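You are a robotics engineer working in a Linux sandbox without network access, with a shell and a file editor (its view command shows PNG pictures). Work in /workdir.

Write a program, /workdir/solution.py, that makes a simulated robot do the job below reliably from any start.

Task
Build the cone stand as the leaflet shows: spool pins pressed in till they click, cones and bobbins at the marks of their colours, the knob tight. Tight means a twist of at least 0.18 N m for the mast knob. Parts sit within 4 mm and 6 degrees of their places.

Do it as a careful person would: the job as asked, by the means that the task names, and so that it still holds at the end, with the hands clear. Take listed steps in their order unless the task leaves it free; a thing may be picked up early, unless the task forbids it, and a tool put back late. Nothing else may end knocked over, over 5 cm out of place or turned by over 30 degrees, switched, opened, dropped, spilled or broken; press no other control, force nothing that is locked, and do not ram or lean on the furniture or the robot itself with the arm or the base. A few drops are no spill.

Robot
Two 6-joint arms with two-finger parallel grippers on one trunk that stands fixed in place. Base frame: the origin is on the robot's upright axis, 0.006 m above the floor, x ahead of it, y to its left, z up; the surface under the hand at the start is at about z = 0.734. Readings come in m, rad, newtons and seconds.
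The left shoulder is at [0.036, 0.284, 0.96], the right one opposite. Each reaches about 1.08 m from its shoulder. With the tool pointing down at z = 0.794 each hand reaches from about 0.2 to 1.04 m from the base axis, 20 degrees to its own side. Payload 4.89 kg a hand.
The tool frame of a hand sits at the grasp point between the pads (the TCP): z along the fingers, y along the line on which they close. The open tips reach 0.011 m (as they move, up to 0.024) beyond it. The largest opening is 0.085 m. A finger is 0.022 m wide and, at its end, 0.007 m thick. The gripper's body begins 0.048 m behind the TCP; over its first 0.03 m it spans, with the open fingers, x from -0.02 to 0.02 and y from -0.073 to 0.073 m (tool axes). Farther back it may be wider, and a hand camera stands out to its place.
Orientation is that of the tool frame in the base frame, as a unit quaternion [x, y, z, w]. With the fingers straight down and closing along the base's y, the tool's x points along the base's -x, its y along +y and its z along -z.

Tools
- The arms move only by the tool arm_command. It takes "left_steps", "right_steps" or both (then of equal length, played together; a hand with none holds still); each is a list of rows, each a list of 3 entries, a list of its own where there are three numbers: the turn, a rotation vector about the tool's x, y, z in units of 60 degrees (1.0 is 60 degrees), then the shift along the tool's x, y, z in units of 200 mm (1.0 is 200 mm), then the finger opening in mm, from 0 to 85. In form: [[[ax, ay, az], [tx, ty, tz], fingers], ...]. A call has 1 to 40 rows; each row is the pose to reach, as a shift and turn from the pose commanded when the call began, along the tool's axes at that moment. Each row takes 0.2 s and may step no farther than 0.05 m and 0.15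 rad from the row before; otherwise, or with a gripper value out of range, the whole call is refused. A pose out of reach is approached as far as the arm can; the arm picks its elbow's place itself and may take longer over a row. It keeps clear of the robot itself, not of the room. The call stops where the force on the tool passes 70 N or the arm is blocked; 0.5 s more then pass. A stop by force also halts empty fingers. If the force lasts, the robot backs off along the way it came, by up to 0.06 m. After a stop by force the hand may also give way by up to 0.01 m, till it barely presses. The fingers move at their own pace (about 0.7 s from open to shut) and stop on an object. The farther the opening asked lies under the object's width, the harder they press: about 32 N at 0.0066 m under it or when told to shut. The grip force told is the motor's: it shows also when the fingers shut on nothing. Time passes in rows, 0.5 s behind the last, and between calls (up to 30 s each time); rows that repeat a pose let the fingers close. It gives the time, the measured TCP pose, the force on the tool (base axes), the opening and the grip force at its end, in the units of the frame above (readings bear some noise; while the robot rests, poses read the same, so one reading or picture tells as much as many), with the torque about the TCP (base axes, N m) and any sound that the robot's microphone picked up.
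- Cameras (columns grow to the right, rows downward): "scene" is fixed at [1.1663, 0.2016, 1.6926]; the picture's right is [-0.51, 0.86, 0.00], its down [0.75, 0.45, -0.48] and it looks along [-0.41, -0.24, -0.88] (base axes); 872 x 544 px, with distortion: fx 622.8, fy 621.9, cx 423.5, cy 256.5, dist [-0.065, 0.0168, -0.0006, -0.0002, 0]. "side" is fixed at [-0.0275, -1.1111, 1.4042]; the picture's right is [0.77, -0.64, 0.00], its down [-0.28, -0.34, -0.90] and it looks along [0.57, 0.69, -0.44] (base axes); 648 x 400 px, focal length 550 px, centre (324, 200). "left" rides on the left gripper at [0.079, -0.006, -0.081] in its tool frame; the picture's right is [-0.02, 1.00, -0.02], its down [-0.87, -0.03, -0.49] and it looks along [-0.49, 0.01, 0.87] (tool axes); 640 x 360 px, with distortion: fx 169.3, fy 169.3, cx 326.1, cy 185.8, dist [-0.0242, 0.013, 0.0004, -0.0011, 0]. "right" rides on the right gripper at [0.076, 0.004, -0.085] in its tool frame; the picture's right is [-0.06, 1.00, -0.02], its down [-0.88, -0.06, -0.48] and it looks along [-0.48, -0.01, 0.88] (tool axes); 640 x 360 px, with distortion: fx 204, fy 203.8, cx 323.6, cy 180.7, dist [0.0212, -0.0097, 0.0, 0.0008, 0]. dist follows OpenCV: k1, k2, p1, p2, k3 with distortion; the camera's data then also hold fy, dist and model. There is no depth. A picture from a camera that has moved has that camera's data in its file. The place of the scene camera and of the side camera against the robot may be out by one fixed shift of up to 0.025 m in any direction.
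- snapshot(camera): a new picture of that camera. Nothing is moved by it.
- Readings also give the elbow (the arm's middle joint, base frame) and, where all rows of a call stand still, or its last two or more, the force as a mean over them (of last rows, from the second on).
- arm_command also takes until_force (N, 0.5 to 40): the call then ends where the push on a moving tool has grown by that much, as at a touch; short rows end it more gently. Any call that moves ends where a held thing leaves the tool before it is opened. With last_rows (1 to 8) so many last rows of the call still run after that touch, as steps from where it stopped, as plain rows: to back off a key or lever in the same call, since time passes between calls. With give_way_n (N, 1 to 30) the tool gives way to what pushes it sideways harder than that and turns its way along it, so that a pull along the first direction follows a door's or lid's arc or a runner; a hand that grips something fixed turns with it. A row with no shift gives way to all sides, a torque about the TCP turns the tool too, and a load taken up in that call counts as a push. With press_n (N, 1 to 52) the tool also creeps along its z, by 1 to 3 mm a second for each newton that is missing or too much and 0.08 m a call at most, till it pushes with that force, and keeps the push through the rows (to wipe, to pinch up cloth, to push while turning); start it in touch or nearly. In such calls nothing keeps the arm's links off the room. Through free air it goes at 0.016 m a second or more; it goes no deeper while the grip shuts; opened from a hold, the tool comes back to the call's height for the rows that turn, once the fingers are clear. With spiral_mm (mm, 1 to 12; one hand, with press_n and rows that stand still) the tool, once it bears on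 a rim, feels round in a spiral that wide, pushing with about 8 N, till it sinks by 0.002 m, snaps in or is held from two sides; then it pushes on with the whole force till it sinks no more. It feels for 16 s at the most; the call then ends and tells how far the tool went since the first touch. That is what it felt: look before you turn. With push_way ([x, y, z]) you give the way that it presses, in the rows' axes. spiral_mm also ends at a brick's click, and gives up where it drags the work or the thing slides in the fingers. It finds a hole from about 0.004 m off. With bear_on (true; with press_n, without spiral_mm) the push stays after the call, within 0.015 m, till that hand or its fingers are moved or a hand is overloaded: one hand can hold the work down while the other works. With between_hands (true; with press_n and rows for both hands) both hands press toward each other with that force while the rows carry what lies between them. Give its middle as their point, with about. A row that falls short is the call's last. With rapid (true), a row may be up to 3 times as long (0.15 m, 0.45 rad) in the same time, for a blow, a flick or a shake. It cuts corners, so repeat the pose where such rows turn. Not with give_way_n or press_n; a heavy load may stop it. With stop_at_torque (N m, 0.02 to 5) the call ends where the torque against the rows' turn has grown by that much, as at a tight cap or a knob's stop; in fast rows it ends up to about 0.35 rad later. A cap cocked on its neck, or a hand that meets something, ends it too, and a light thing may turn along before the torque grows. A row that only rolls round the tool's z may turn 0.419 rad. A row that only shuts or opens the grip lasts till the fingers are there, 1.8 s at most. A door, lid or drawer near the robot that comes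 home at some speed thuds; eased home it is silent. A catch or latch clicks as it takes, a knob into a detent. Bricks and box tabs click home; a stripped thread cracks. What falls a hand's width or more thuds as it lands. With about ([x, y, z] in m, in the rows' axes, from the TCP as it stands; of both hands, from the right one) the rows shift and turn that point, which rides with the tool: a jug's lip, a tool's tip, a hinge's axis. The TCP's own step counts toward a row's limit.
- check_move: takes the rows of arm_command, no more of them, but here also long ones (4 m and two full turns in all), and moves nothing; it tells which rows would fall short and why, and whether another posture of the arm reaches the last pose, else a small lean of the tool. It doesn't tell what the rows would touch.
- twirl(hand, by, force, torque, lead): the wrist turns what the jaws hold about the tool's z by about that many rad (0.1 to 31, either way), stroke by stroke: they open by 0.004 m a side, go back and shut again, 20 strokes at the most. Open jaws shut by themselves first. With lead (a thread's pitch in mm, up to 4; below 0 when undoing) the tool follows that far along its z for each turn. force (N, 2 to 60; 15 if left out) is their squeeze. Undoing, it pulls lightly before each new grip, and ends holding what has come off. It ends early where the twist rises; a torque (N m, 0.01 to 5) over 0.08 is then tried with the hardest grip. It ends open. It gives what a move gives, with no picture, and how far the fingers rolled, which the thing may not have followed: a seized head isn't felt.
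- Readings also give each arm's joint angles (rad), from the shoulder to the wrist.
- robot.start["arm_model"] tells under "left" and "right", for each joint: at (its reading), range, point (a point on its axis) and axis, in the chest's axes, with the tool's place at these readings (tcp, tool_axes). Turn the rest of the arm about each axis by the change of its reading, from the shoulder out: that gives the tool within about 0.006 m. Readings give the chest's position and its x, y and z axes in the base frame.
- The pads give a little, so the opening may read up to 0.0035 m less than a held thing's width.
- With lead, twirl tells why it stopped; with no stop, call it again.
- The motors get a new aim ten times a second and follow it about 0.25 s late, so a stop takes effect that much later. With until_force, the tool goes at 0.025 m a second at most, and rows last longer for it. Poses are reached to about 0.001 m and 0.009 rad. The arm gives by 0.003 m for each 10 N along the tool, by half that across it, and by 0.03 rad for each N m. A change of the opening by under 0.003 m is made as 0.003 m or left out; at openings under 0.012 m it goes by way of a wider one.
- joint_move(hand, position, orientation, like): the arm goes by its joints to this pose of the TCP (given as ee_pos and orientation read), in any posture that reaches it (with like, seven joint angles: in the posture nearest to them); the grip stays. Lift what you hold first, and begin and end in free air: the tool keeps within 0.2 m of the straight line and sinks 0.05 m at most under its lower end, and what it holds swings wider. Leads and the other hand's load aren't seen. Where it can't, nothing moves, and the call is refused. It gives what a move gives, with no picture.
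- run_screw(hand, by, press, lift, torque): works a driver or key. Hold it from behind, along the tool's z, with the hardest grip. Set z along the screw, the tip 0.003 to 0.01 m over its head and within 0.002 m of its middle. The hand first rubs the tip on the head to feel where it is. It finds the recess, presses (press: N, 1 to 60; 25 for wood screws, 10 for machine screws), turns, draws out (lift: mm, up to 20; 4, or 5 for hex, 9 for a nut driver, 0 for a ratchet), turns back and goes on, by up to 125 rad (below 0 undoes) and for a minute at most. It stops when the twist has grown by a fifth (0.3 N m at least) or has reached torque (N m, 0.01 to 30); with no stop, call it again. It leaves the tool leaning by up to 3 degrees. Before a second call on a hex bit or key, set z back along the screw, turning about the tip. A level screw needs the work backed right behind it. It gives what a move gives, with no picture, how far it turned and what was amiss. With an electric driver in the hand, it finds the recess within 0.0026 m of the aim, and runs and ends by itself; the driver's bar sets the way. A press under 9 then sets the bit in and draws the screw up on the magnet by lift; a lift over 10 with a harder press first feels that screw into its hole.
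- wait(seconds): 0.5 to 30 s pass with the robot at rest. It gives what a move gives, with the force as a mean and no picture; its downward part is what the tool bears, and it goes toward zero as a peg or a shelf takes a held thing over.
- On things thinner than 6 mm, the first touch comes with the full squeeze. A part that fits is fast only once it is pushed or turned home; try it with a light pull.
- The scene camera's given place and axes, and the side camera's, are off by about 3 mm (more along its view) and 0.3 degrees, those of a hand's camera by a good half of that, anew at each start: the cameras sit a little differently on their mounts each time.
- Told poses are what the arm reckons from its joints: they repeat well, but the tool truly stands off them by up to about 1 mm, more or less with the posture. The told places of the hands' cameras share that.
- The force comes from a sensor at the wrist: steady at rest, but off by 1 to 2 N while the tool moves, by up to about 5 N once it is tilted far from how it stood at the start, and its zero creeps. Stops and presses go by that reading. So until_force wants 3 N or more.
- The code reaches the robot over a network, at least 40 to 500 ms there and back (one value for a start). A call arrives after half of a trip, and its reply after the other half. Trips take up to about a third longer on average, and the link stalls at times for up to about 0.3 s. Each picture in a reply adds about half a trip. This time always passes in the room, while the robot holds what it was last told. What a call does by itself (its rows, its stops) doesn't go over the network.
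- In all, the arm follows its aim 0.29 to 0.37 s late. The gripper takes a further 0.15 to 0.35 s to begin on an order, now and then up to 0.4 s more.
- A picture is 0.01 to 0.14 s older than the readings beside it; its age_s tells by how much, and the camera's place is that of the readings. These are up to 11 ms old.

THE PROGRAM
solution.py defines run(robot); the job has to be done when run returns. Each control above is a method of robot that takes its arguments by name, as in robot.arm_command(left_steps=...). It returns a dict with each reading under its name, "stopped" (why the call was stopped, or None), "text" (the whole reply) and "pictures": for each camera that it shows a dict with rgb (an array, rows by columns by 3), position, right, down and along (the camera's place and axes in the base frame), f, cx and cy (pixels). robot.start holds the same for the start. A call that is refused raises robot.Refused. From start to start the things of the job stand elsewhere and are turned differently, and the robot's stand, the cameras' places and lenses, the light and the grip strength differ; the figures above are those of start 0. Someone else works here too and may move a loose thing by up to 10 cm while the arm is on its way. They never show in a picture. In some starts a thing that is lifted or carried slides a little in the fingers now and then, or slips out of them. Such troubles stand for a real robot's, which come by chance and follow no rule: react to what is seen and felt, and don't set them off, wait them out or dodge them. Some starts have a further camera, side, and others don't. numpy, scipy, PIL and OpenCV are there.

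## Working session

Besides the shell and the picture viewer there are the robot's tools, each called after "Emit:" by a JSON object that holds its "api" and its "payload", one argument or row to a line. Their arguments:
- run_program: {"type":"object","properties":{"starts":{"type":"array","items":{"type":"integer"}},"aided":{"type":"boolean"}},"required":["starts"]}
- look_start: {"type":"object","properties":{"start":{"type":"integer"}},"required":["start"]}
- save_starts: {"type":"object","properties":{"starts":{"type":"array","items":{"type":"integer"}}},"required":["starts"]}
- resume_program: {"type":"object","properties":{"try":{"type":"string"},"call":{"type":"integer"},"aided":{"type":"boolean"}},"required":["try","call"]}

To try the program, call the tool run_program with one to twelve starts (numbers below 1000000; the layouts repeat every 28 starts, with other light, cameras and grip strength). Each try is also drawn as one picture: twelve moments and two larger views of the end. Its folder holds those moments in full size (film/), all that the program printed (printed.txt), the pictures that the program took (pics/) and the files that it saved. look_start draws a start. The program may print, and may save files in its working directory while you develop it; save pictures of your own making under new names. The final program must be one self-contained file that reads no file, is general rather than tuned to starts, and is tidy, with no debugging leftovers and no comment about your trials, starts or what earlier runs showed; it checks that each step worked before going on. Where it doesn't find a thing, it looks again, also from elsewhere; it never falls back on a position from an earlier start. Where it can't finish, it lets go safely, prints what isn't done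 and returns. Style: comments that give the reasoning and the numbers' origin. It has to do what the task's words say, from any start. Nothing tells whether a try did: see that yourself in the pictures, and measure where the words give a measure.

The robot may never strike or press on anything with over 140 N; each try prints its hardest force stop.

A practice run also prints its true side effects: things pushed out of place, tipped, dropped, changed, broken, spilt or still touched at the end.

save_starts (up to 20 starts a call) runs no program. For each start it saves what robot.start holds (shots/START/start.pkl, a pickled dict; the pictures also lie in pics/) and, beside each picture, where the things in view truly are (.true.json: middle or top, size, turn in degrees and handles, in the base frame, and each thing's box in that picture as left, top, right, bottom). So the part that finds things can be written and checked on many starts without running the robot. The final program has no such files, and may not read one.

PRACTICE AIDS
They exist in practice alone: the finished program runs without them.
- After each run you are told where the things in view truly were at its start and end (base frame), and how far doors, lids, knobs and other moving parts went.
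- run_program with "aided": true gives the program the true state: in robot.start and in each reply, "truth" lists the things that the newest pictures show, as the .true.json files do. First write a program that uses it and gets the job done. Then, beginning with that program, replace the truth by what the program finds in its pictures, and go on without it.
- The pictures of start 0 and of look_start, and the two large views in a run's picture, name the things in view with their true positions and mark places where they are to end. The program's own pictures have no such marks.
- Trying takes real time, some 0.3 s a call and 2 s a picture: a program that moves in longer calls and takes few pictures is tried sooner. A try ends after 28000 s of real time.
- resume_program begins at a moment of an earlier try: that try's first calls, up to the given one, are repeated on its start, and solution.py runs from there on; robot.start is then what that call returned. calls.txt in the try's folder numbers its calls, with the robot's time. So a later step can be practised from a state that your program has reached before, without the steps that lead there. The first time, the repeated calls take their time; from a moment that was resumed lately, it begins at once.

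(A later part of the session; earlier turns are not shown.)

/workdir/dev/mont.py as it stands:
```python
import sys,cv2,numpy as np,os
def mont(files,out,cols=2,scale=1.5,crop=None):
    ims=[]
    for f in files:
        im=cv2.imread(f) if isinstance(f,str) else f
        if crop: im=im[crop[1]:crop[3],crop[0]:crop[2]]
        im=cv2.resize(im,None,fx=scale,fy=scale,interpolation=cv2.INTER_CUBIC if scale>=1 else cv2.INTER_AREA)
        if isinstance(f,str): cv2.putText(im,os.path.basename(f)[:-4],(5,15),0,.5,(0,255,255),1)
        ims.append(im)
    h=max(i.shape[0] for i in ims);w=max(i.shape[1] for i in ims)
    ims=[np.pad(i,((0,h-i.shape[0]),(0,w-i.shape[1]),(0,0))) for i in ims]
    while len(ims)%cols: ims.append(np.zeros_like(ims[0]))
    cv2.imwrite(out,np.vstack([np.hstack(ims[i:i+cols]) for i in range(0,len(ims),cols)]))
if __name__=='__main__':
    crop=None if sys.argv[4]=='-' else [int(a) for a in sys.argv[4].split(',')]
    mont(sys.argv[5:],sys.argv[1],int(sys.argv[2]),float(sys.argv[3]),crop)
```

```bash
cd /workdir && for f in dev/meas.py dev/meas2.py dev/feas.py dev/collect1.py; do echo "#### $f"; cat $f; done
```

```text
#### dev/meas.py
import sys; sys.path.insert(0,'dev')
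from vis import *; from mont import mont
from scipy.optimize import least_squares
def circ(r,z,at=(0,0),n=24,a0=0,a1=2*np.pi):
    a=a0+(np.arange(n)+.5)/n*(a1-a0)
    return np.c_[at[0]+r*np.cos(a),at[1]+r*np.sin(a),z+0*a,-np.sin(a),np.cos(a),0*a]
def line(a,b,n=8):
    a=np.array(a,float);b=np.array(b,float);t=(np.arange(n)+1)/(n+1)
    return np.c_[a+t[:,None]*(b-a),np.tile((b-a)/np.linalg.norm(b-a),(n,1))]
def rect(hx,hy,z,at=(0,0),n=6):
    c=[(at[0]+i*hx,at[1]+j*hy,z) for i,j in((1,1),(-1,1),(-1,-1),(1,-1))]
    return np.vstack([line(c[i-1],c[i],n) for i in range(4)])
def posts(hx,hy,z0,z1,at=(0,0),n=6):
    return np.vstack([line((at[0]+i*hx,at[1]+j*hy,z0),(at[0]+i*hx,at[1]+j*hy,z1),n) for i,j in((1,1),(-1,1),(-1,-1),(1,-1))])
def sil(c,z0,z1,r0,r1,at=(0,0),n=6):
    d=c[:2]-at;k=(r0-r1)/(z1-z0);h=np.arccos(np.clip((r0-k*(c[2]-z0))/np.hypot(*d),-1,1));a=np.arctan2(d[1],d[0])
    return np.vstack([line((at[0]+r0*np.cos(b),at[1]+r0*np.sin(b),z0),(at[0]+r1*np.cos(b),at[1]+r1*np.sin(b),z1),n) for b in(a-h,a+h)])
def pfr(z0,z1,r0,r1,at=(0,0)):
    a=np.arange(32)/32*2*np.pi;k=(r0-r1)/(z1-z0)
    N=np.c_[np.cos(a),np.sin(a),k+0*a];d=N[:,:2]@at+r0*.994+k*z0
    return np.vstack([N,[0,0,1],[0,0,-1]]),np.r_[d,z1,-z0]
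def pbox(hx,hy,z0,z1,at=(0,0)):
    return np.vstack([np.eye(3),-np.eye(3)]),np.array([at[0]+hx,at[1]+hy,z1,hx-at[0],hy-at[1],-z0])
def hidden(P,c,S):
    h=np.zeros(len(P),bool)
    for N,d in S:
        a=P@N.T-d+.15;b=(c-P)@N.T
        with np.errstate(all='ignore'): t=-a/b
        h|=np.maximum(np.where(b<0,t,-9).max(1),0)<np.minimum(np.where(b>0,t,9).min(1),1)
    return h
def measure(V,model,par,free,out=None,reach=(5,4,3,2,2,2),shift=0.15,show=None):
    par=dict(par)
    for k in 'c0 c1 c2 c3 c4 c5 c6'.split(): par.setdefault(k,0.)
    for i in range(len(V)):
        for a in 'xyz': par.setdefault(f'v{i}{a}',0.)
    free=free.split()+[f'v{i}{a}' for i in range(len(V)) for a in 'xyz']
    sm=[cv2.GaussianBlur(v.rgb,(0,0),.6) for v in V]
    def pr(p,vis=False):
        q=type('q',(),p);R=Rz(np.radians(q.yaw))*q.s/1000;o=np.array([q.x,q.y,q.z])/1000;res=[]
        for i,v in enumerate(V):
            v.set(np.array([p[f'c{k}'] for k in range(7)])/1000,np.array([p[f'v{i}{a}'] for a in 'xyz'])/1000)
            c=np.linalg.solve(R,v.pos-o);E,S=model(q,c)
            uv=v.proj(E[:,:3]@R.T+o)
            if vis:
                t=v.proj((E[:,:3]+.3*E[:,3:])@R.T+o)-uv;n=np.c_[t[:,1],-t[:,0]];n/=np.linalg.norm(n,axis=1)[:,None]+1e-9
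                ok=~hidden(E[:,:3],c,S)&(uv>6).all(1)&(uv<np.array(v.rgb.shape[1::-1])-6).all(1)
                res.append((uv,n,ok))
            else: res.append(uv)
        return res
    for rc in reach:
        M=[]
        for v,im,(uv,n,ok) in zip(V,sm,pr(par,True)):
            t=np.arange(-rc-.5,rc+.51,.25);c=v.at(uv[:,None]+t[None,:,None]*n[:,None],im)
            g=np.linalg.norm(c[:,4:]-c[:,:-4],axis=2);t=t[2:-2];k=g.argmax(1);ok=ok&(k>0)&(k<len(t)-1)&(g.max(1)>4)
            k=np.clip(k,1,len(t)-2);i=np.arange(len(k));a,b,cc=g[i,k-1],g[i,k],g[i,k+1]
            d=t[k]+.25*np.clip(.5*(a-cc)/(a-2*b+cc-1e-9),-1,1)
            M.append((uv+d[:,None]*n,n,ok))
        def f(x):
            p=dict(par);p.update(zip(free,x))
            return np.concatenate([((uv-m)*n).sum(1)[ok] for uv,(m,n,ok) in zip(pr(p),M)]+[np.repeat(x[-3*len(V):]/shift*.03,100)])
        r=least_squares(f,np.array([par[k] for k in free],float),loss='cauchy',f_scale=.4,max_nfev=6,x_scale=1.0);par.update(zip(free,r.x))
    print('med',np.median(np.abs(r.fun[:-300*len(V)])).round(2),' '.join(f'{k}={par[k]:.2f}' for k in free if k[0]!='v'));print(r.x[-3*len(V):].reshape(-1,3).round(1).tolist())
    ims=[]
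    for i,(v,(uv,n,ok)) in enumerate(zip(V,pr(par,True))):
        if (show is not None and i not in show) or not ok.any(): continue
        lo=uv[ok].min(0)-8;hi=uv[ok].max(0)+8;k=min(600/(hi-lo)[0],330/(hi-lo)[1])
        im=cv2.warpAffine(np.clip(v.rgb[:,:,::-1]*1.4,0,255).astype(np.uint8),np.array([[k,0,-k*lo[0]],[0,k,-k*lo[1]]]),(600,330),flags=cv2.INTER_CUBIC)
        for u in (uv[ok]-lo)*k: cv2.circle(im,(int(round(u[0])),int(round(u[1]))),1,(0,255,255),-1)
        ims.append(im)
    return par,ims
def foot(q,c):
    E=[];S=[pbox(140,72,0,q.ph-.1)]
    for k in(-1.5,-.5,.5,1.5):
        at=(k*q.bp,q.by);E+=[circ(q.br,q.bh,at),circ(q.hr,q.bh,at,16),circ(q.br,q.ph,at),sil(c,q.ph,q.bh,q.br,q.br,at,3),circ(q.dr,q.mh,(k*q.bp,q.dy))];S+=[pfr(q.ph,q.bh,q.br,q.br,at)]
    for k in(-1,1):
        at=(k*q.px,q.py);E+=[circ(q.r1,q.mh,at),circ(q.r2,q.mh,at),sil(c,q.ph,q.pt-2,q.pr,q.pr,at)];S+=[pfr(q.ph,q.pt,q.pr,q.pr,at)]
    at=(0,q.sy);E+=[rect(q.sx1,q.sy1,q.sh,at),rect(q.sx2,q.sy2,q.sh,at),rect(q.sx1,q.sy1,q.ph,at),posts(q.sx1,q.sy1,q.ph,q.sh,at)];S+=[pbox(q.sx1,q.sy1,q.ph,q.sh,at)]
    for k in(-1,1): E+=[line((-130,k*q.hy,q.oh),(130,k*q.hy,q.oh),30),line((k*q.hx,-50,q.oh),(k*q.hx,50,q.oh),20)]
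    return np.vstack(E),S
FP=dict(x=816,y=-85,z=749.4,yaw=-96,s=1.047,ph=12,mh=12,oh=11,bp=78,by=-5,br=15,bh=27,hr=5.5,dr=7,dy=-48,px=78,py=-55,r1=14,r2=11,pt=32,pr=2.5,sy=54,sx1=14,sy1=10,sx2=10,sy2=6,sh=44,hx=155,hy=72.5)
if __name__=='__main__':
    P=pickle.load(open('runs/004_start16/pics.pkl','rb')); V=[View(p[1]) for p in P]
    par,ims=measure(V[:12],foot,FP,'x y yaw ph mh oh bp by br bh hr dr dy px py r1 r2 pr sy sx1 sy1 sx2 sy2 sh hx hy c0 c1 c2 c3 c4 c5 c6',show=[1,2,3,9,10,11])
    mont(ims,'v/a.png',3,1)
    P=pickle.load(open('runs/003_start0/pics.pkl','rb')); V=[View(p['pictures']['right']) for p in P[4:8]]
    par,ims=measure(V,foot,dict(FP,x=803,y=-164,z=734,yaw=-95,s=.977),'x y yaw ph mh oh bp by br bh hr dr dy px py r1 r2 pr sy sx1 sy1 sx2 sy2 sh hx hy c0 c1 c2 c3 c4 c5 c6')
#### dev/meas2.py
from meas import *
P=pickle.load(open('runs/004_start16/pics.pkl','rb')); V=[View(p[1]) for p in P]
C=dict(c0=.76,c1=1.48,c2=-.34,c3=.13,c4=1.14,c5=.32,c6=2.63,z=749.4,s=1.046,yaw=0)
def holder(q,c):
    return np.vstack([circ(q.rf,q.hf),circ(q.r0,q.hf),circ(q.r1,q.h),circ(q.hr,q.h),sil(c,q.hf,q.h-1,q.r0,q.r2,n=12)]),[pfr(0,q.hf,q.rf,q.rf),pfr(q.hf,q.h,q.r0,q.r1)]
def bob(q,c):
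    return np.vstack([circ(q.r,q.h),circ(q.hr,q.h),sil(c,1,q.h-1,q.r2,q.r2,n=4)]),[pfr(0,q.h,q.r2,q.r2)]
def cone(q,c):
    return np.vstack([circ(q.rt,q.h),circ(q.hr,q.h),circ(q.r1,q.h1),circ(q.r0,q.h0),sil(c,q.h0,q.h1,q.r0,q.r1,n=20),sil(c,0,q.h0,q.rb,q.rb,n=4)]),[pfr(q.h0,q.h1,q.r0,q.r1),pfr(0,q.h,q.rb,q.rt)]
def bar(q,c):
    E=[rect(q.hx,q.hy,q.h,n=20),rect(q.bx,q.by,q.h2),rect(q.sx,q.sy,q.h2)]
    for k in(-1.5,-.5,.5,1.5):E+=[circ(q.r1,q.he,(k*q.bp,0)),circ(q.r2,q.he,(k*q.bp,0),12)]
    return np.vstack(E),[]
def rack(q,c):
    E=[rect(q.hx,q.hy,q.h,(q.cx,0),n=20),rect(q.hx,q.hy,0,(q.cx,0),n=20),line((q.ex,-20,q.eh),(q.ex,20,q.eh)),rect(q.sx,q.sy,q.sh),posts(q.mx,q.my,40,q.mh,n=20),rect(q.mx,q.my,q.mh),posts(q.tx,q.ty,q.mh,q.th-2),rect(q.tx-1,q.ty-1,q.th),sil(c,q.th,192,q.sr,q.sr)]
    S=[pbox(q.hx,q.hy,0,q.h,(q.cx,0)),pbox(q.sx,q.sy,0,q.sh),pbox(q.mx,q.my,0,q.mh),pbox(q.tx,q.ty,0,q.th-2)]
    for k in range(4): E+=[sil(c,q.h,76,q.pr,q.pr,(q.p0+k*q.pp,0),10)];S+=[pfr(0,78,q.pr,q.pr,(q.p0+k*q.pp,0))]
    return np.vstack(E),S
I=[]
par,ims=measure([V[i] for i in(21,22,23,3,5)],holder,dict(C,x=638,y=-169,rf=25,hf=3,r0=17,r1=13.5,r2=14,h=35,hr=4.5),'x y rf hf r0 r1 r2 h hr',show=[1,2]);I+=ims
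par,ims=measure([V[i] for i in(25,26,21,3)],bob,dict(C,x=591,y=19,r=10.5,r2=10,h=12,hr=3),'x y r r2 h hr',show=[1]);I+=ims
r=V[15].ray([[424,133]])[0];k=V[15].pos+r*(.763-V[15].pos[2])/r[2];print(k)
par,ims=measure([V[i] for i in(15,16,3,4,5,6,7,22,24)],bob,dict(C,x=700,y=-253,r=14,r2=14,h=13,hr=3),'x y r r2 h hr',show=[1,7],reach=(5,5,4,4,3,2,2));I+=ims
C0=dict(z=749.4,s=1.046,yaw=0)
par,ims=measure([V[i] for i in(30,31,32,33,34)],bar,dict(C0,x=913,y=432,yaw=-173,hx=135,hy=8,h=10,bx=12,by=10,h2=12,sx=6.3,sy=3.5,r1=5,r2=2.5,he=11,bp=78),'x y yaw hx hy h bx by h2 sx sy r1 r2 he bp c0 c1 c2 c3 c4 c5',show=[2,4]);I+=ims
C0.update({k:par[k] for k in par if k[0]=='c'})
par,ims=measure([V[i] for i in(27,28,29)],cone,dict(C0,x=617,y=219,rt=14,h=100,hr=10,r1=18,h1=92,r0=27.5,h0=8,rb=22),'x y rt h hr r1 h1 r0 h0 rb',show=[0,2],reach=(9,7,5,3,3,2,2));I+=ims
par,ims=measure([V[i] for i in range(12,21)],rack,dict(C,x=753,y=-473,yaw=53,hx=83,hy=25,h=25,cx=104,ex=-25,eh=5,sx=14,sy=10,sh=30,mx=9,my=5,mh=169,tx=6,ty=3.3,th=179,sr=2.5,pr=4,p0=46,pp=40),'x y yaw hx hy h cx ex eh sx sy sh mx my mh tx ty th sr pr p0 pp',show=[1,3,4,8],reach=(4,3,2,2,1.5));I+=ims
mont(I[1:],'v/a.png',3,1)
#### dev/feas.py
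import sys; sys.path.insert(0,'dev')
from base import *; from m2 import truth
exec(open('dev/kin.py').read())
def minlean(side,p,yaws):
    for l in range(0,75,5):
        for y in yaws:
            if reach(side,np.array(p),down(y,np.radians(l)))<.805: return l
    return 99
Y=np.radians(np.arange(-90,91,15))
for s in range(28):
    T=truth(s);g=lambda n:[t for t in T if n in t['name']]
    f=g('foot')[0];k=f['size'][0]/310;z0=f['foot_top_z'][0];fy=np.radians(f['yaw'])
    F=lambda x,y,z:np.r_[f['centre'][:2],z0]+Rot.from_euler('z',fy).apply([x,y,z])*k
    both=lambda p,Y=Y:'%2d/%2d'%(minlean('right',p,Y),minlean('left',p,Y))
    m=g('mast')[0];my=np.radians(m['yaw']);b=g('bar')[0];by=np.radians(b['yaw'])
    ob=lambda side:min(minlean(side,F(d,53.5,235),[fy,fy+np.pi]) for d in(-70,70))
    print('%2d'%s,'cones',[both(F(78*i,-2.5,180)) for i in(-1.5,1.5)],'knob',both(F(0,53.5,235)),'bar',both(F(0,53.5,235),[fy,fy+np.pi]),'off',ob('right'),ob('left'),'mast',minlean('right',np.r_[m['centre'][:2],z0+.21],[my+1.57,my-1.57]),minlean('right',F(0,53.5,230),[fy+1.57,fy-1.57]),
      'barpick',both(np.r_[b['centre'][:2],z0+.1],[by,by+np.pi]),'hold',max(min(minlean(h,np.r_[t['centre'][:2],z0+.1],Y) for h in('left','right')) for t in g('holder')),'cone',max(min(minlean(h,np.r_[t['centre'][:2],z0+.2],Y) for h in('left','right')) for t in g('thread cone')))
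#### dev/collect1.py
import numpy as np, pickle
from scipy.spatial.transform import Rotation as Rot

def down(yaw, lean=0.0):
    return Rot.from_euler('z', yaw) * Rot.from_quat([0, 1, 0, 0]) * Rot.from_euler('y', -lean)

class Arm:
    def __init__(s, robot, side):
        s.r = robot; s.side = side
        s.p = np.array(robot.start[side + '_ee_pos']); s.R = Rot.from_quat(robot.start[side + '_orientation']); s.g = 85
    def go(s, p=None, R=None, g=None, step=0.04, hold=0, v=False, **kw):
        p = s.p if p is None else np.array(p, float); R = s.R if R is None else R; g = s.g if g is None else g
        d = s.R.inv().apply(p - s.p); rv = (s.R.inv() * R).as_rotvec()
        n = int(max(1, np.ceil(np.linalg.norm(d) / step), np.ceil(np.linalg.norm(rv) / 0.14)))
        rows = [[list(rv * (i + 1) / n / (np.pi / 3)), list(d * (i + 1) / n / 0.2), g] for i in range(n)]
        rows += [rows[-1]] * hold
        o = s.r.arm_command(**{s.side + '_steps': rows}, **kw)
        s.p, s.R, s.g = p, R, g
        s.o = o; s.m = np.array(o[s.side + '_ee_pos'])
        if o["stopped"]: print(s.side, "cmd", p.round(4), 'err', ((s.m - p) * 1000).round(1), (Rot.from_quat(o[s.side + '_orientation']) * R.inv()).as_rotvec().round(3), o['stopped'], o['time_s'], 'F', o[s.side+'_force'], o[s.side+'_torque'], 'w', o[s.side+'_gripper_width'], o[s.side+'_grasp_force'])
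        ex = {k: x for k, x in o.items() if not k.startswith(('left', 'right', 'chest')) and k not in ('stopped', 'text', 'time_s', 'truth', 'pictures')}
        if ex: print('   ', ex)
        if v: print(o['text'])
        Rm = Rot.from_quat(o[s.side + "_orientation"])
        if o["stopped"] or kw or np.linalg.norm(s.m - p) > 0.004 or (Rm * R.inv()).magnitude() > .02: s.p = s.m; s.R = Rm
        return o
def reach(side, p, R):
    sg = 1 if side == 'right' else -1
    z = R.apply([0, 0, 1.]); W = p - .242 * z - [.06, -.42 * sg, .96]
    psi = np.arctan2(W[1], W[0]) - sg * np.arcsin(.134 / np.hypot(*W[:2]))
    a = np.array([-np.sin(psi), np.cos(psi), 0]); e = np.cross(z, a); e /= np.linalg.norm(e)
    return np.linalg.norm(W - .1 * e - sg * .134 * a)
def tip(w): return (24.3 - 57.15 + np.sqrt(57.15**2 - (w/2 - 5.2)**2)) / 1000
Z = np.array([0, 0, 1.])
def run(robot):
    L = Arm(robot, 'left'); A = Arm(robot, 'right')
    pics = []
    def snap(c, tag):
        o = robot.snapshot(camera=c); a = L if c == 'left' else A
        pics.append((tag, c, o['pictures'][c], {k: v for k, v in a.o.items() if k != 'truth'}, o['truth'])); return o['truth']
    try:
        for x, y, l in ((.62, .15, 0), (.86, .15, 0.1), (.86, .45, 0), (.62, .45, 0)):
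            L.go([x, y, 1.02], down(0, l)); snap('left', 'survey')
        L.go([.42, .5, 1.05])
        for x, y, l in ((.62, -.2, 0), (.86, -.2, 0.1), (.86, -.55, 0), (.62, -.55, 0)):
            A.go([x, y, 1.02], down(0, l)); snap('right', 'survey')
        A.go([.42, -.5, 1.05]); T = snap('scene', 'survey')
        f = [t for t in T if 'foot' in t['name']][0]; F = np.array(f['centre']); z0 = f['foot_top_z'][0]; s = f['size'][0] / .31
        A.go([F[0] - .05, F[1] - .05, 1.0])
        for yaw, dx, dy in ((0, -.03, -.03), (1.3, -.05, -.08)):
            A.go([F[0] + dx, F[1] + dy, z0 + .14], down(yaw, 0)); snap('right', 'foot')
        A.go([F[0] - .05, F[1] - .05, 1.0], down(0))
        P = np.mean([t['centre'] for t in T if 'pin' in t['name']], 0)
        A.go([P[0] - .05, P[1], 1.0], down(0, .15)); A.go([P[0] - .05, P[1], z0 + .13]); snap('right', 'rack'); A.go([P[0] - .05, P[1], 1.0])
        def near(T, p, tag): return min([t for t in T if tag in t['name']], key=lambda t: np.linalg.norm(np.array(t['centre']) - p))
        def carry(a, t, tag, h, g, yaw):
            p = np.r_[t['centre'][:2], t['foot_top_z'][0]]
            if reach(a.side, p + Z * .25, down(yaw)) > .805: return
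            a.go(np.r_[p[:2], 1.0], down(yaw), g); a.go(p + Z * (h + .06)); u = near(snap(a.side, 'look ' + tag), t['centre'], tag)
            if np.linalg.norm(np.subtract(u['centre'], t['centre'])) > .002: print('EV MOVED', t, u); p[:2] = u['centre'][:2]; a.go(p + Z * (h + .06))
            a.go(p + Z * h, step=.02); a.go(g=0)
            def chk(o, w):
                if o['stopped'] or w:
                    v = near(snap(a.side, 'held ' + tag), a.m, tag)
                    print('EV', tag, w, o['stopped'], o.get('heard'), 'lift', (a.m - p - Z * h).round(3), 'shift', (np.subtract(v['centre'], u['centre']) - (a.m - p - Z * h)).round(3), v['tilt'], v['yaw'] - u['yaw'], o[a.side + '_gripper_width'], o['time_s'])
                return o['stopped']
            if not (chk(a.go(p + Z * (h + .12), step=.02), 0) or chk(a.go(p + Z * (h + .12) + [-.08, 0, 0], step=.02), 0) or chk(a.go(p + Z * (h + .12), step=.02), 1)):
                a.go(p + Z * (h + .001), step=.02)
            a.go(g=g); a.go(np.r_[p[:2], 1.0])
        M = [t for t in T if 'mast' in t['name']]
        for t in [t for t in T if 'holder' in t['name'] and t['centre'][0] < .75 and t['centre'][1] < -.1 and all(np.linalg.norm(np.subtract(t['centre'], m['centre'])[:2]) > .13 for m in M)][:2]:
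            carry(A, t, 'holder', tip(32) + .014, 55, 0)
        A.go([.45, -.5, 1.05])
        for t in sorted([t for t in T if 'thread cone' in t['name']], key=lambda t: t['centre'][0])[:2]:
            carry(L, t, 'thread cone', tip(45) + .07 * s, 62, 0)
        for t in [t for t in T if 'bar' in t['name']]:
            B = np.array(t['centre']); L.go([B[0] - .04, B[1], 1.0], down(0, .15)); L.go([B[0] - .04, B[1], z0 + .14]); snap('left', 'bar')
    finally:
        pickle.dump(pics, open('pics.pkl', 'wb'))
```

View /workdir/start0/pics/000_scene.png

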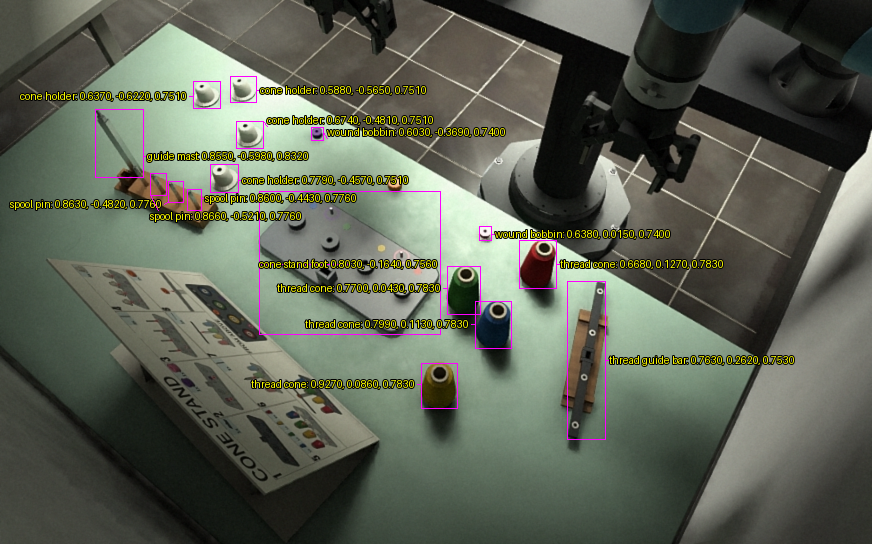

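View /workdir/v/scenes0.png

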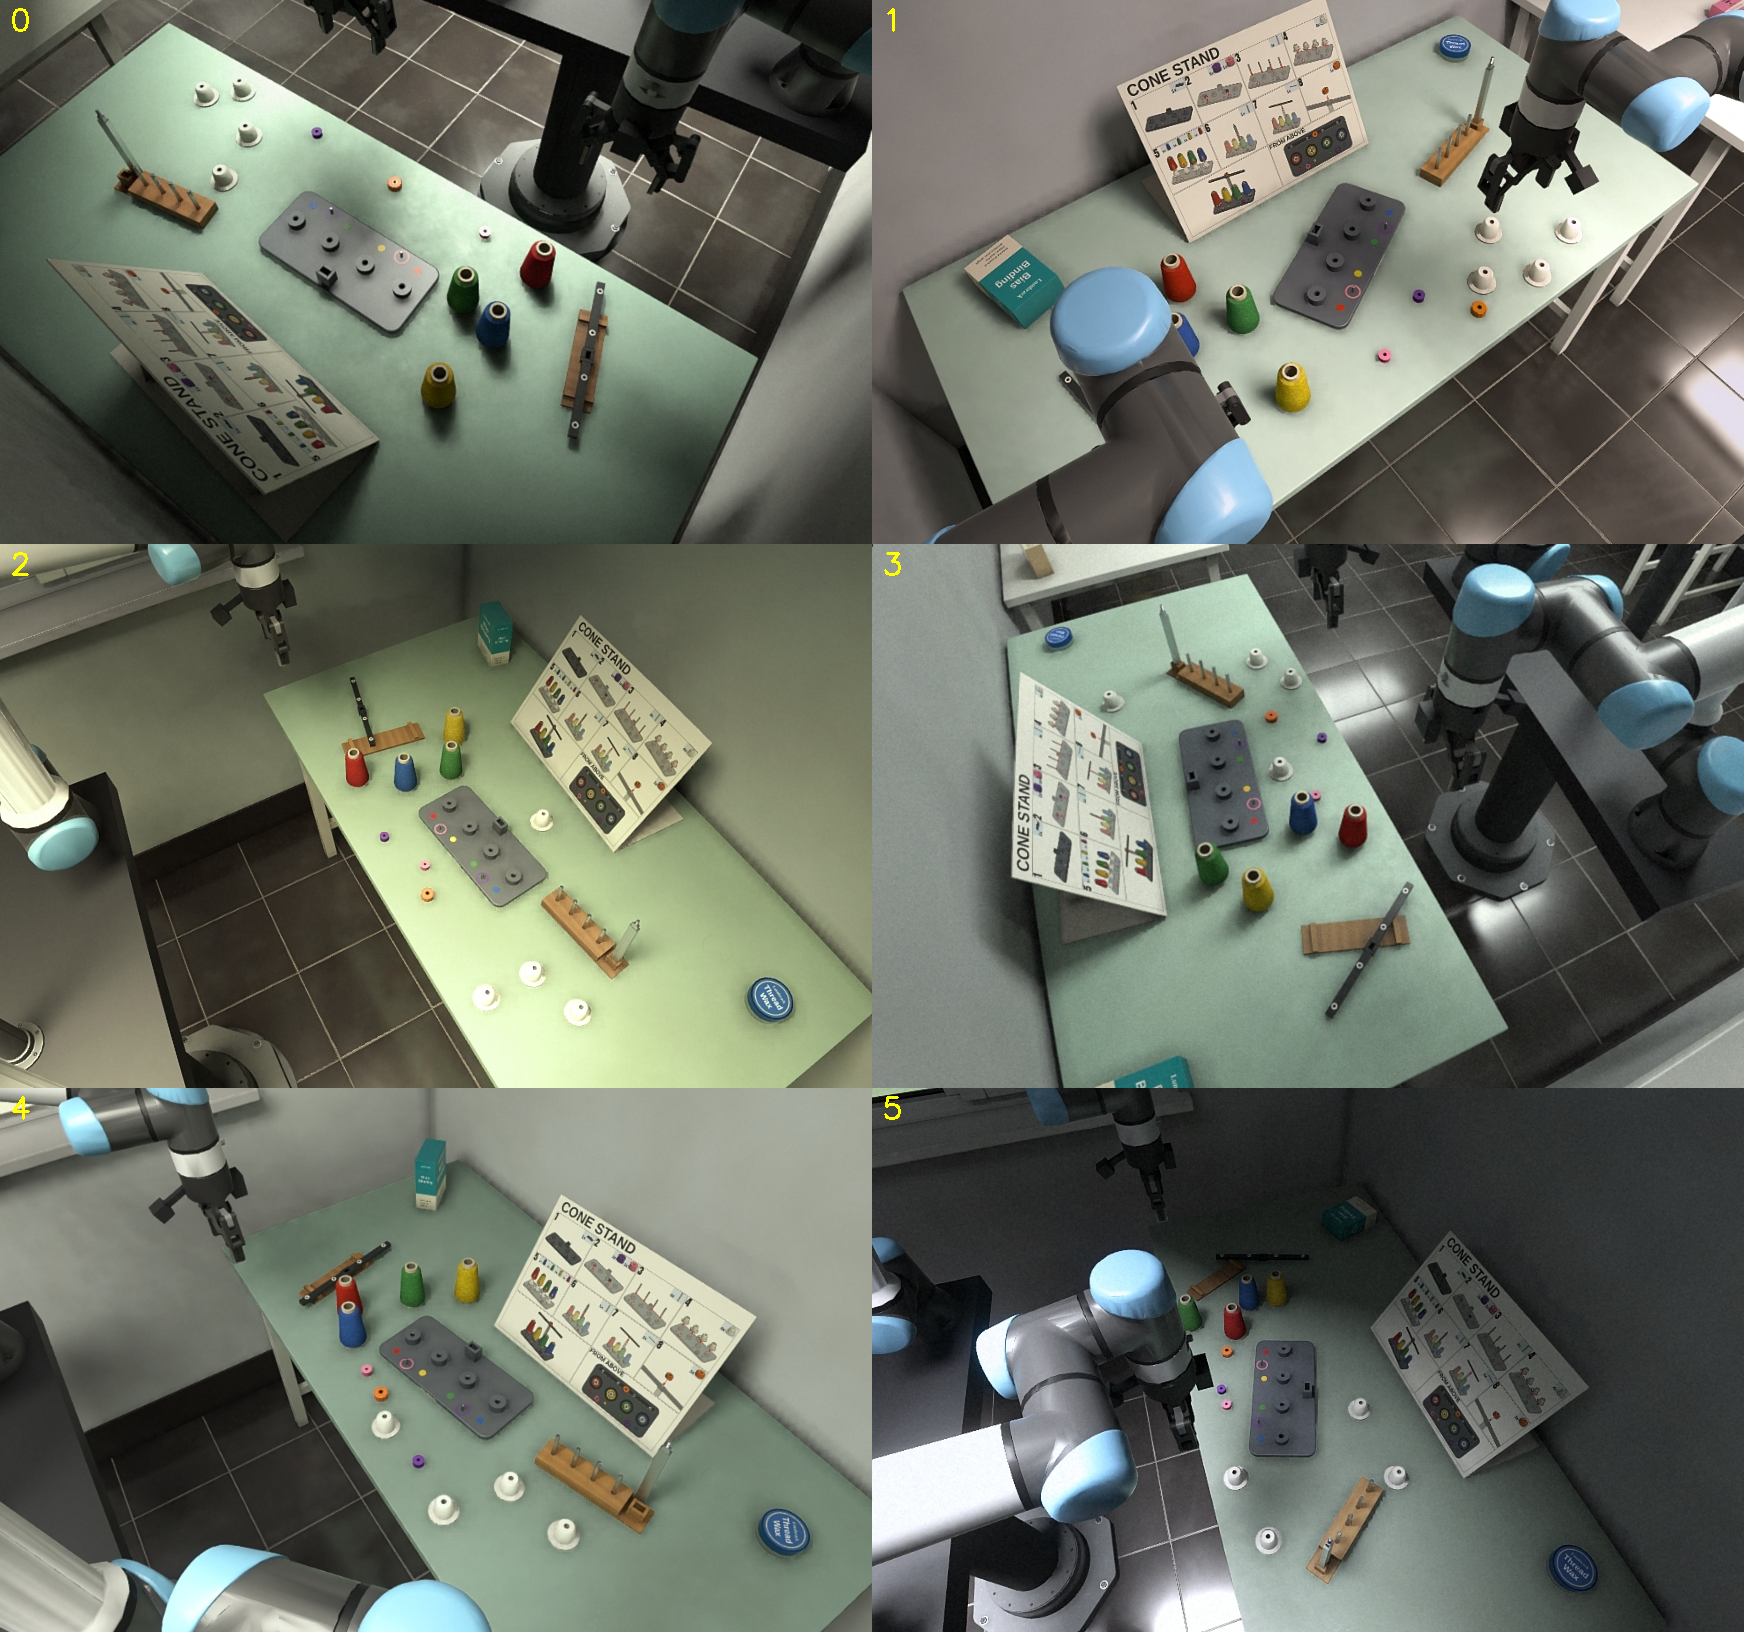

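```bash
cd /workdir && df -h . | tail -1; du -sh runs/* | head -4; ls runs/006_start33 runs/006_start33/pics | head -20; python -c "
import pickle,numpy as np
d=pickle.load(open('shots/3/start.pkl','rb'))
print(d.keys())
print({k:v for k,v in d['pictures']['right'].items() if k!='rgb'})
print(d['arm_model']['right'])
P=pickle.load(open('runs/006_start33/pics.pkl','rb'))
print([p[0] for p in P])
print({k:v for k,v in P[10][2].items() if k!='rgb'}); print({k:v for k,v in P[10][3].items() if k!='text' and not k.startswith('left')}); print(P[10][4][0])
"; head -c 600 runs/005_start0/calls.txt
```

```text
/dev/vda        252G  1.9G   80G   3% /
24M	runs/003_start0
55M	runs/004_start16
48M	runs/005_start0
25M	runs/006_start33
runs/006_start33:
calls.txt
film
film.png
pics
pics.pkl
printed.txt
solution.py

runs/006_start33/pics:
000_left.json
000_left.png
000_right.json
000_right.png
000_scene.json
000_scene.png
000_side.json
000_side.png
002_left.json
002_left.png
dict_keys(['stopped', 'text', 'time_s', 'left_ee_pos', 'left_orientation', 'left_force', 'left_torque', 'left_gripper_width', 'left_grasp_force', 'left_joint angles', 'left_elbow', 'right_ee_pos', 'right_orientation', 'right_force', 'right_torque', 'right_gripper_width', 'right_grasp_force', 'right_joint angles', 'right_elbow', 'chest position', 'chest axes', 'pictures', 'arm_model'])
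{'position': array([ 0.5186, -0.1055,  1.11  ]), 'right': array([-0.0399,  0.9986,  0.037 ]), 'down': array([0.9207, 0.0224, 0.3895]), 'along': array([ 0.3882,  0.0495, -0.9202]), 'f': 186.6, 'cx': 328.7, 'cy': 177.6, 'fy': 186.6, 'dist': array([-0.0503,  0.0132,  0.0003, -0.0021,  0.    ]), 'model': 'radial', 'age_s': 0.08}
{'at': [0.30229, 0.30718, 0.0, 1.50884, 1.81427, 1.57149, 0.30177], 'range': [[-2.96706, 2.96706], [-1.65806, 1.95477], [0.0, 0.0], [0.03491, 2.86234], [-1.15192, 4.76475], [-2.96706, 2.96706], [-3.05433, 3.05433]], 'point': [[0.06, -0.42, 0.0], [0.0189, -0.2883, 0.0], [0.0189, -0.2883, 0.0], [0.1806, -0.3751, 0.4051], [0.5436, -0.2619, 0.3099], [0.5058, -0.1406, 0.3099], [0.6011, -0.111, 0.2098]], 'axis': [[0.0, 0.0, 1.0], [-0.2977, 0.9547, 0.0], [0.0, 0.0, 0.0], [-0.2977, 0.9547, 0.0], [0.2977, -0.9547, 0.0], [-0.9547, -0.2977, 0.0018], [-0.0015, -0.0011, -1.0]], 'slides': [False, False, False, False, False, False, False], 'tcp': [0.6009, -0.1111, 0.0677], 'tool_axes': [[-1.0, -0.0005, 0.0015], [-0.0005, 1.0, -0.0011], [-0.0015, -0.0011, -1.0]]}
['survey', 'survey', 'survey', 'survey', 'survey', 'survey', 'survey', 'survey', 'survey', 'foot', 'foot', 'rack', 'look holder', 'held holder', 'look thread cone', 'held thread cone', 'look thread cone', 'held thread cone', 'bar']
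{'position': array([ 0.7627, -0.1646,  0.9639]), 'right': array([-0.9814,  0.1888,  0.0337]), 'down': array([0.1858, 0.8914, 0.4133]), 'along': array([ 0.048 ,  0.4119, -0.9099]), 'f': 269.4, 'cx': 329.0, 'cy': 183.7, 'fy': 269.7, 'dist': array([ 0.0154, -0.025 ,  0.0004,  0.0013,  0.    ]), 'model': 'radial', 'age_s': 0.054}
{'stopped': None, 'time_s': 28.6, 'right_ee_pos': [0.781, -0.0895, 0.8835], 'right_orientation': [-0.605, 0.796, 0.001, 0.001], 'right_force': [0.2, 0.9, 0.5], 'right_torque': [-0.12, 0.05, -0.02], 'right_gripper_width': 0.0852, 'right_grasp_force': 0.2, 'right_joint angles': [0.258, 0.817, 0.0, 1.08, 1.899, 1.567, -1.04], 'right_elbow': [0.3581, -0.334, 1.251], "right joints allow a turn about the tool's z of": [4.014, -1.92], 'chest position': [0.0, 0.0002, 0.9601], 'chest axes': [[1.0, 0.0, 0.0001], [0.0, 1.0, -0.0001], [-0.0001, 0.0001, 1.0]], 'pictures': {}}
{'name': 'cone stand foot', 'centre': [0.831, -0.01, 0.764], 'size': [0.299, 0.14, 0.042], 'yaw': -108.0, 'tilt': 0, 'foot_top_z': [0.743, 0.785]}
1 1.9 s arm_command
2 2.9 s arm_command
3 3.0 s snapshot
4 4.6 s arm_command
5 6.1 s arm_command
6 8.1 s arm_command
7 8.2 s snapshot
8 10.1 s arm_command
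9 11.1 s arm_command
10 11.2 s snapshot
11 15.2 s arm_command
12 15.3 s snapshot
13 16.7 s arm_command
14 17.9 s arm_command
15 18.0 s snapshot
16 19.4 s arm_command
17 22.8 s arm_command
18 23.7 s arm_command
19 23.9 s snapshot
20 25.5 s arm_command
21 27.0 s arm_command
22 28.8 s arm_command
23 28.9 s snapshot
24 32.3 s arm_command
25 33.6 s arm_command
26 33.8 s snapshot
27 36.2 s arm_command
28 36.4 s snapshot
29 37.8 s arm_command
30 39
```

```bash
cd /workdir && python - <<'E'
import sys; sys.path.insert(0,'dev')
import pickle,numpy as np
from mont import mont
I=[]
for s in (33,39,46,52,53,54):
    P=pickle.load(open(f'runs/006_start{s}/pics.pkl','rb'))
    I+=[P[i][2]['rgb'][:,:,::-1].copy() for i in (2,1,5)]
mont(I,'v/a.png',3,.9)
E
```

```text
(no output)
```

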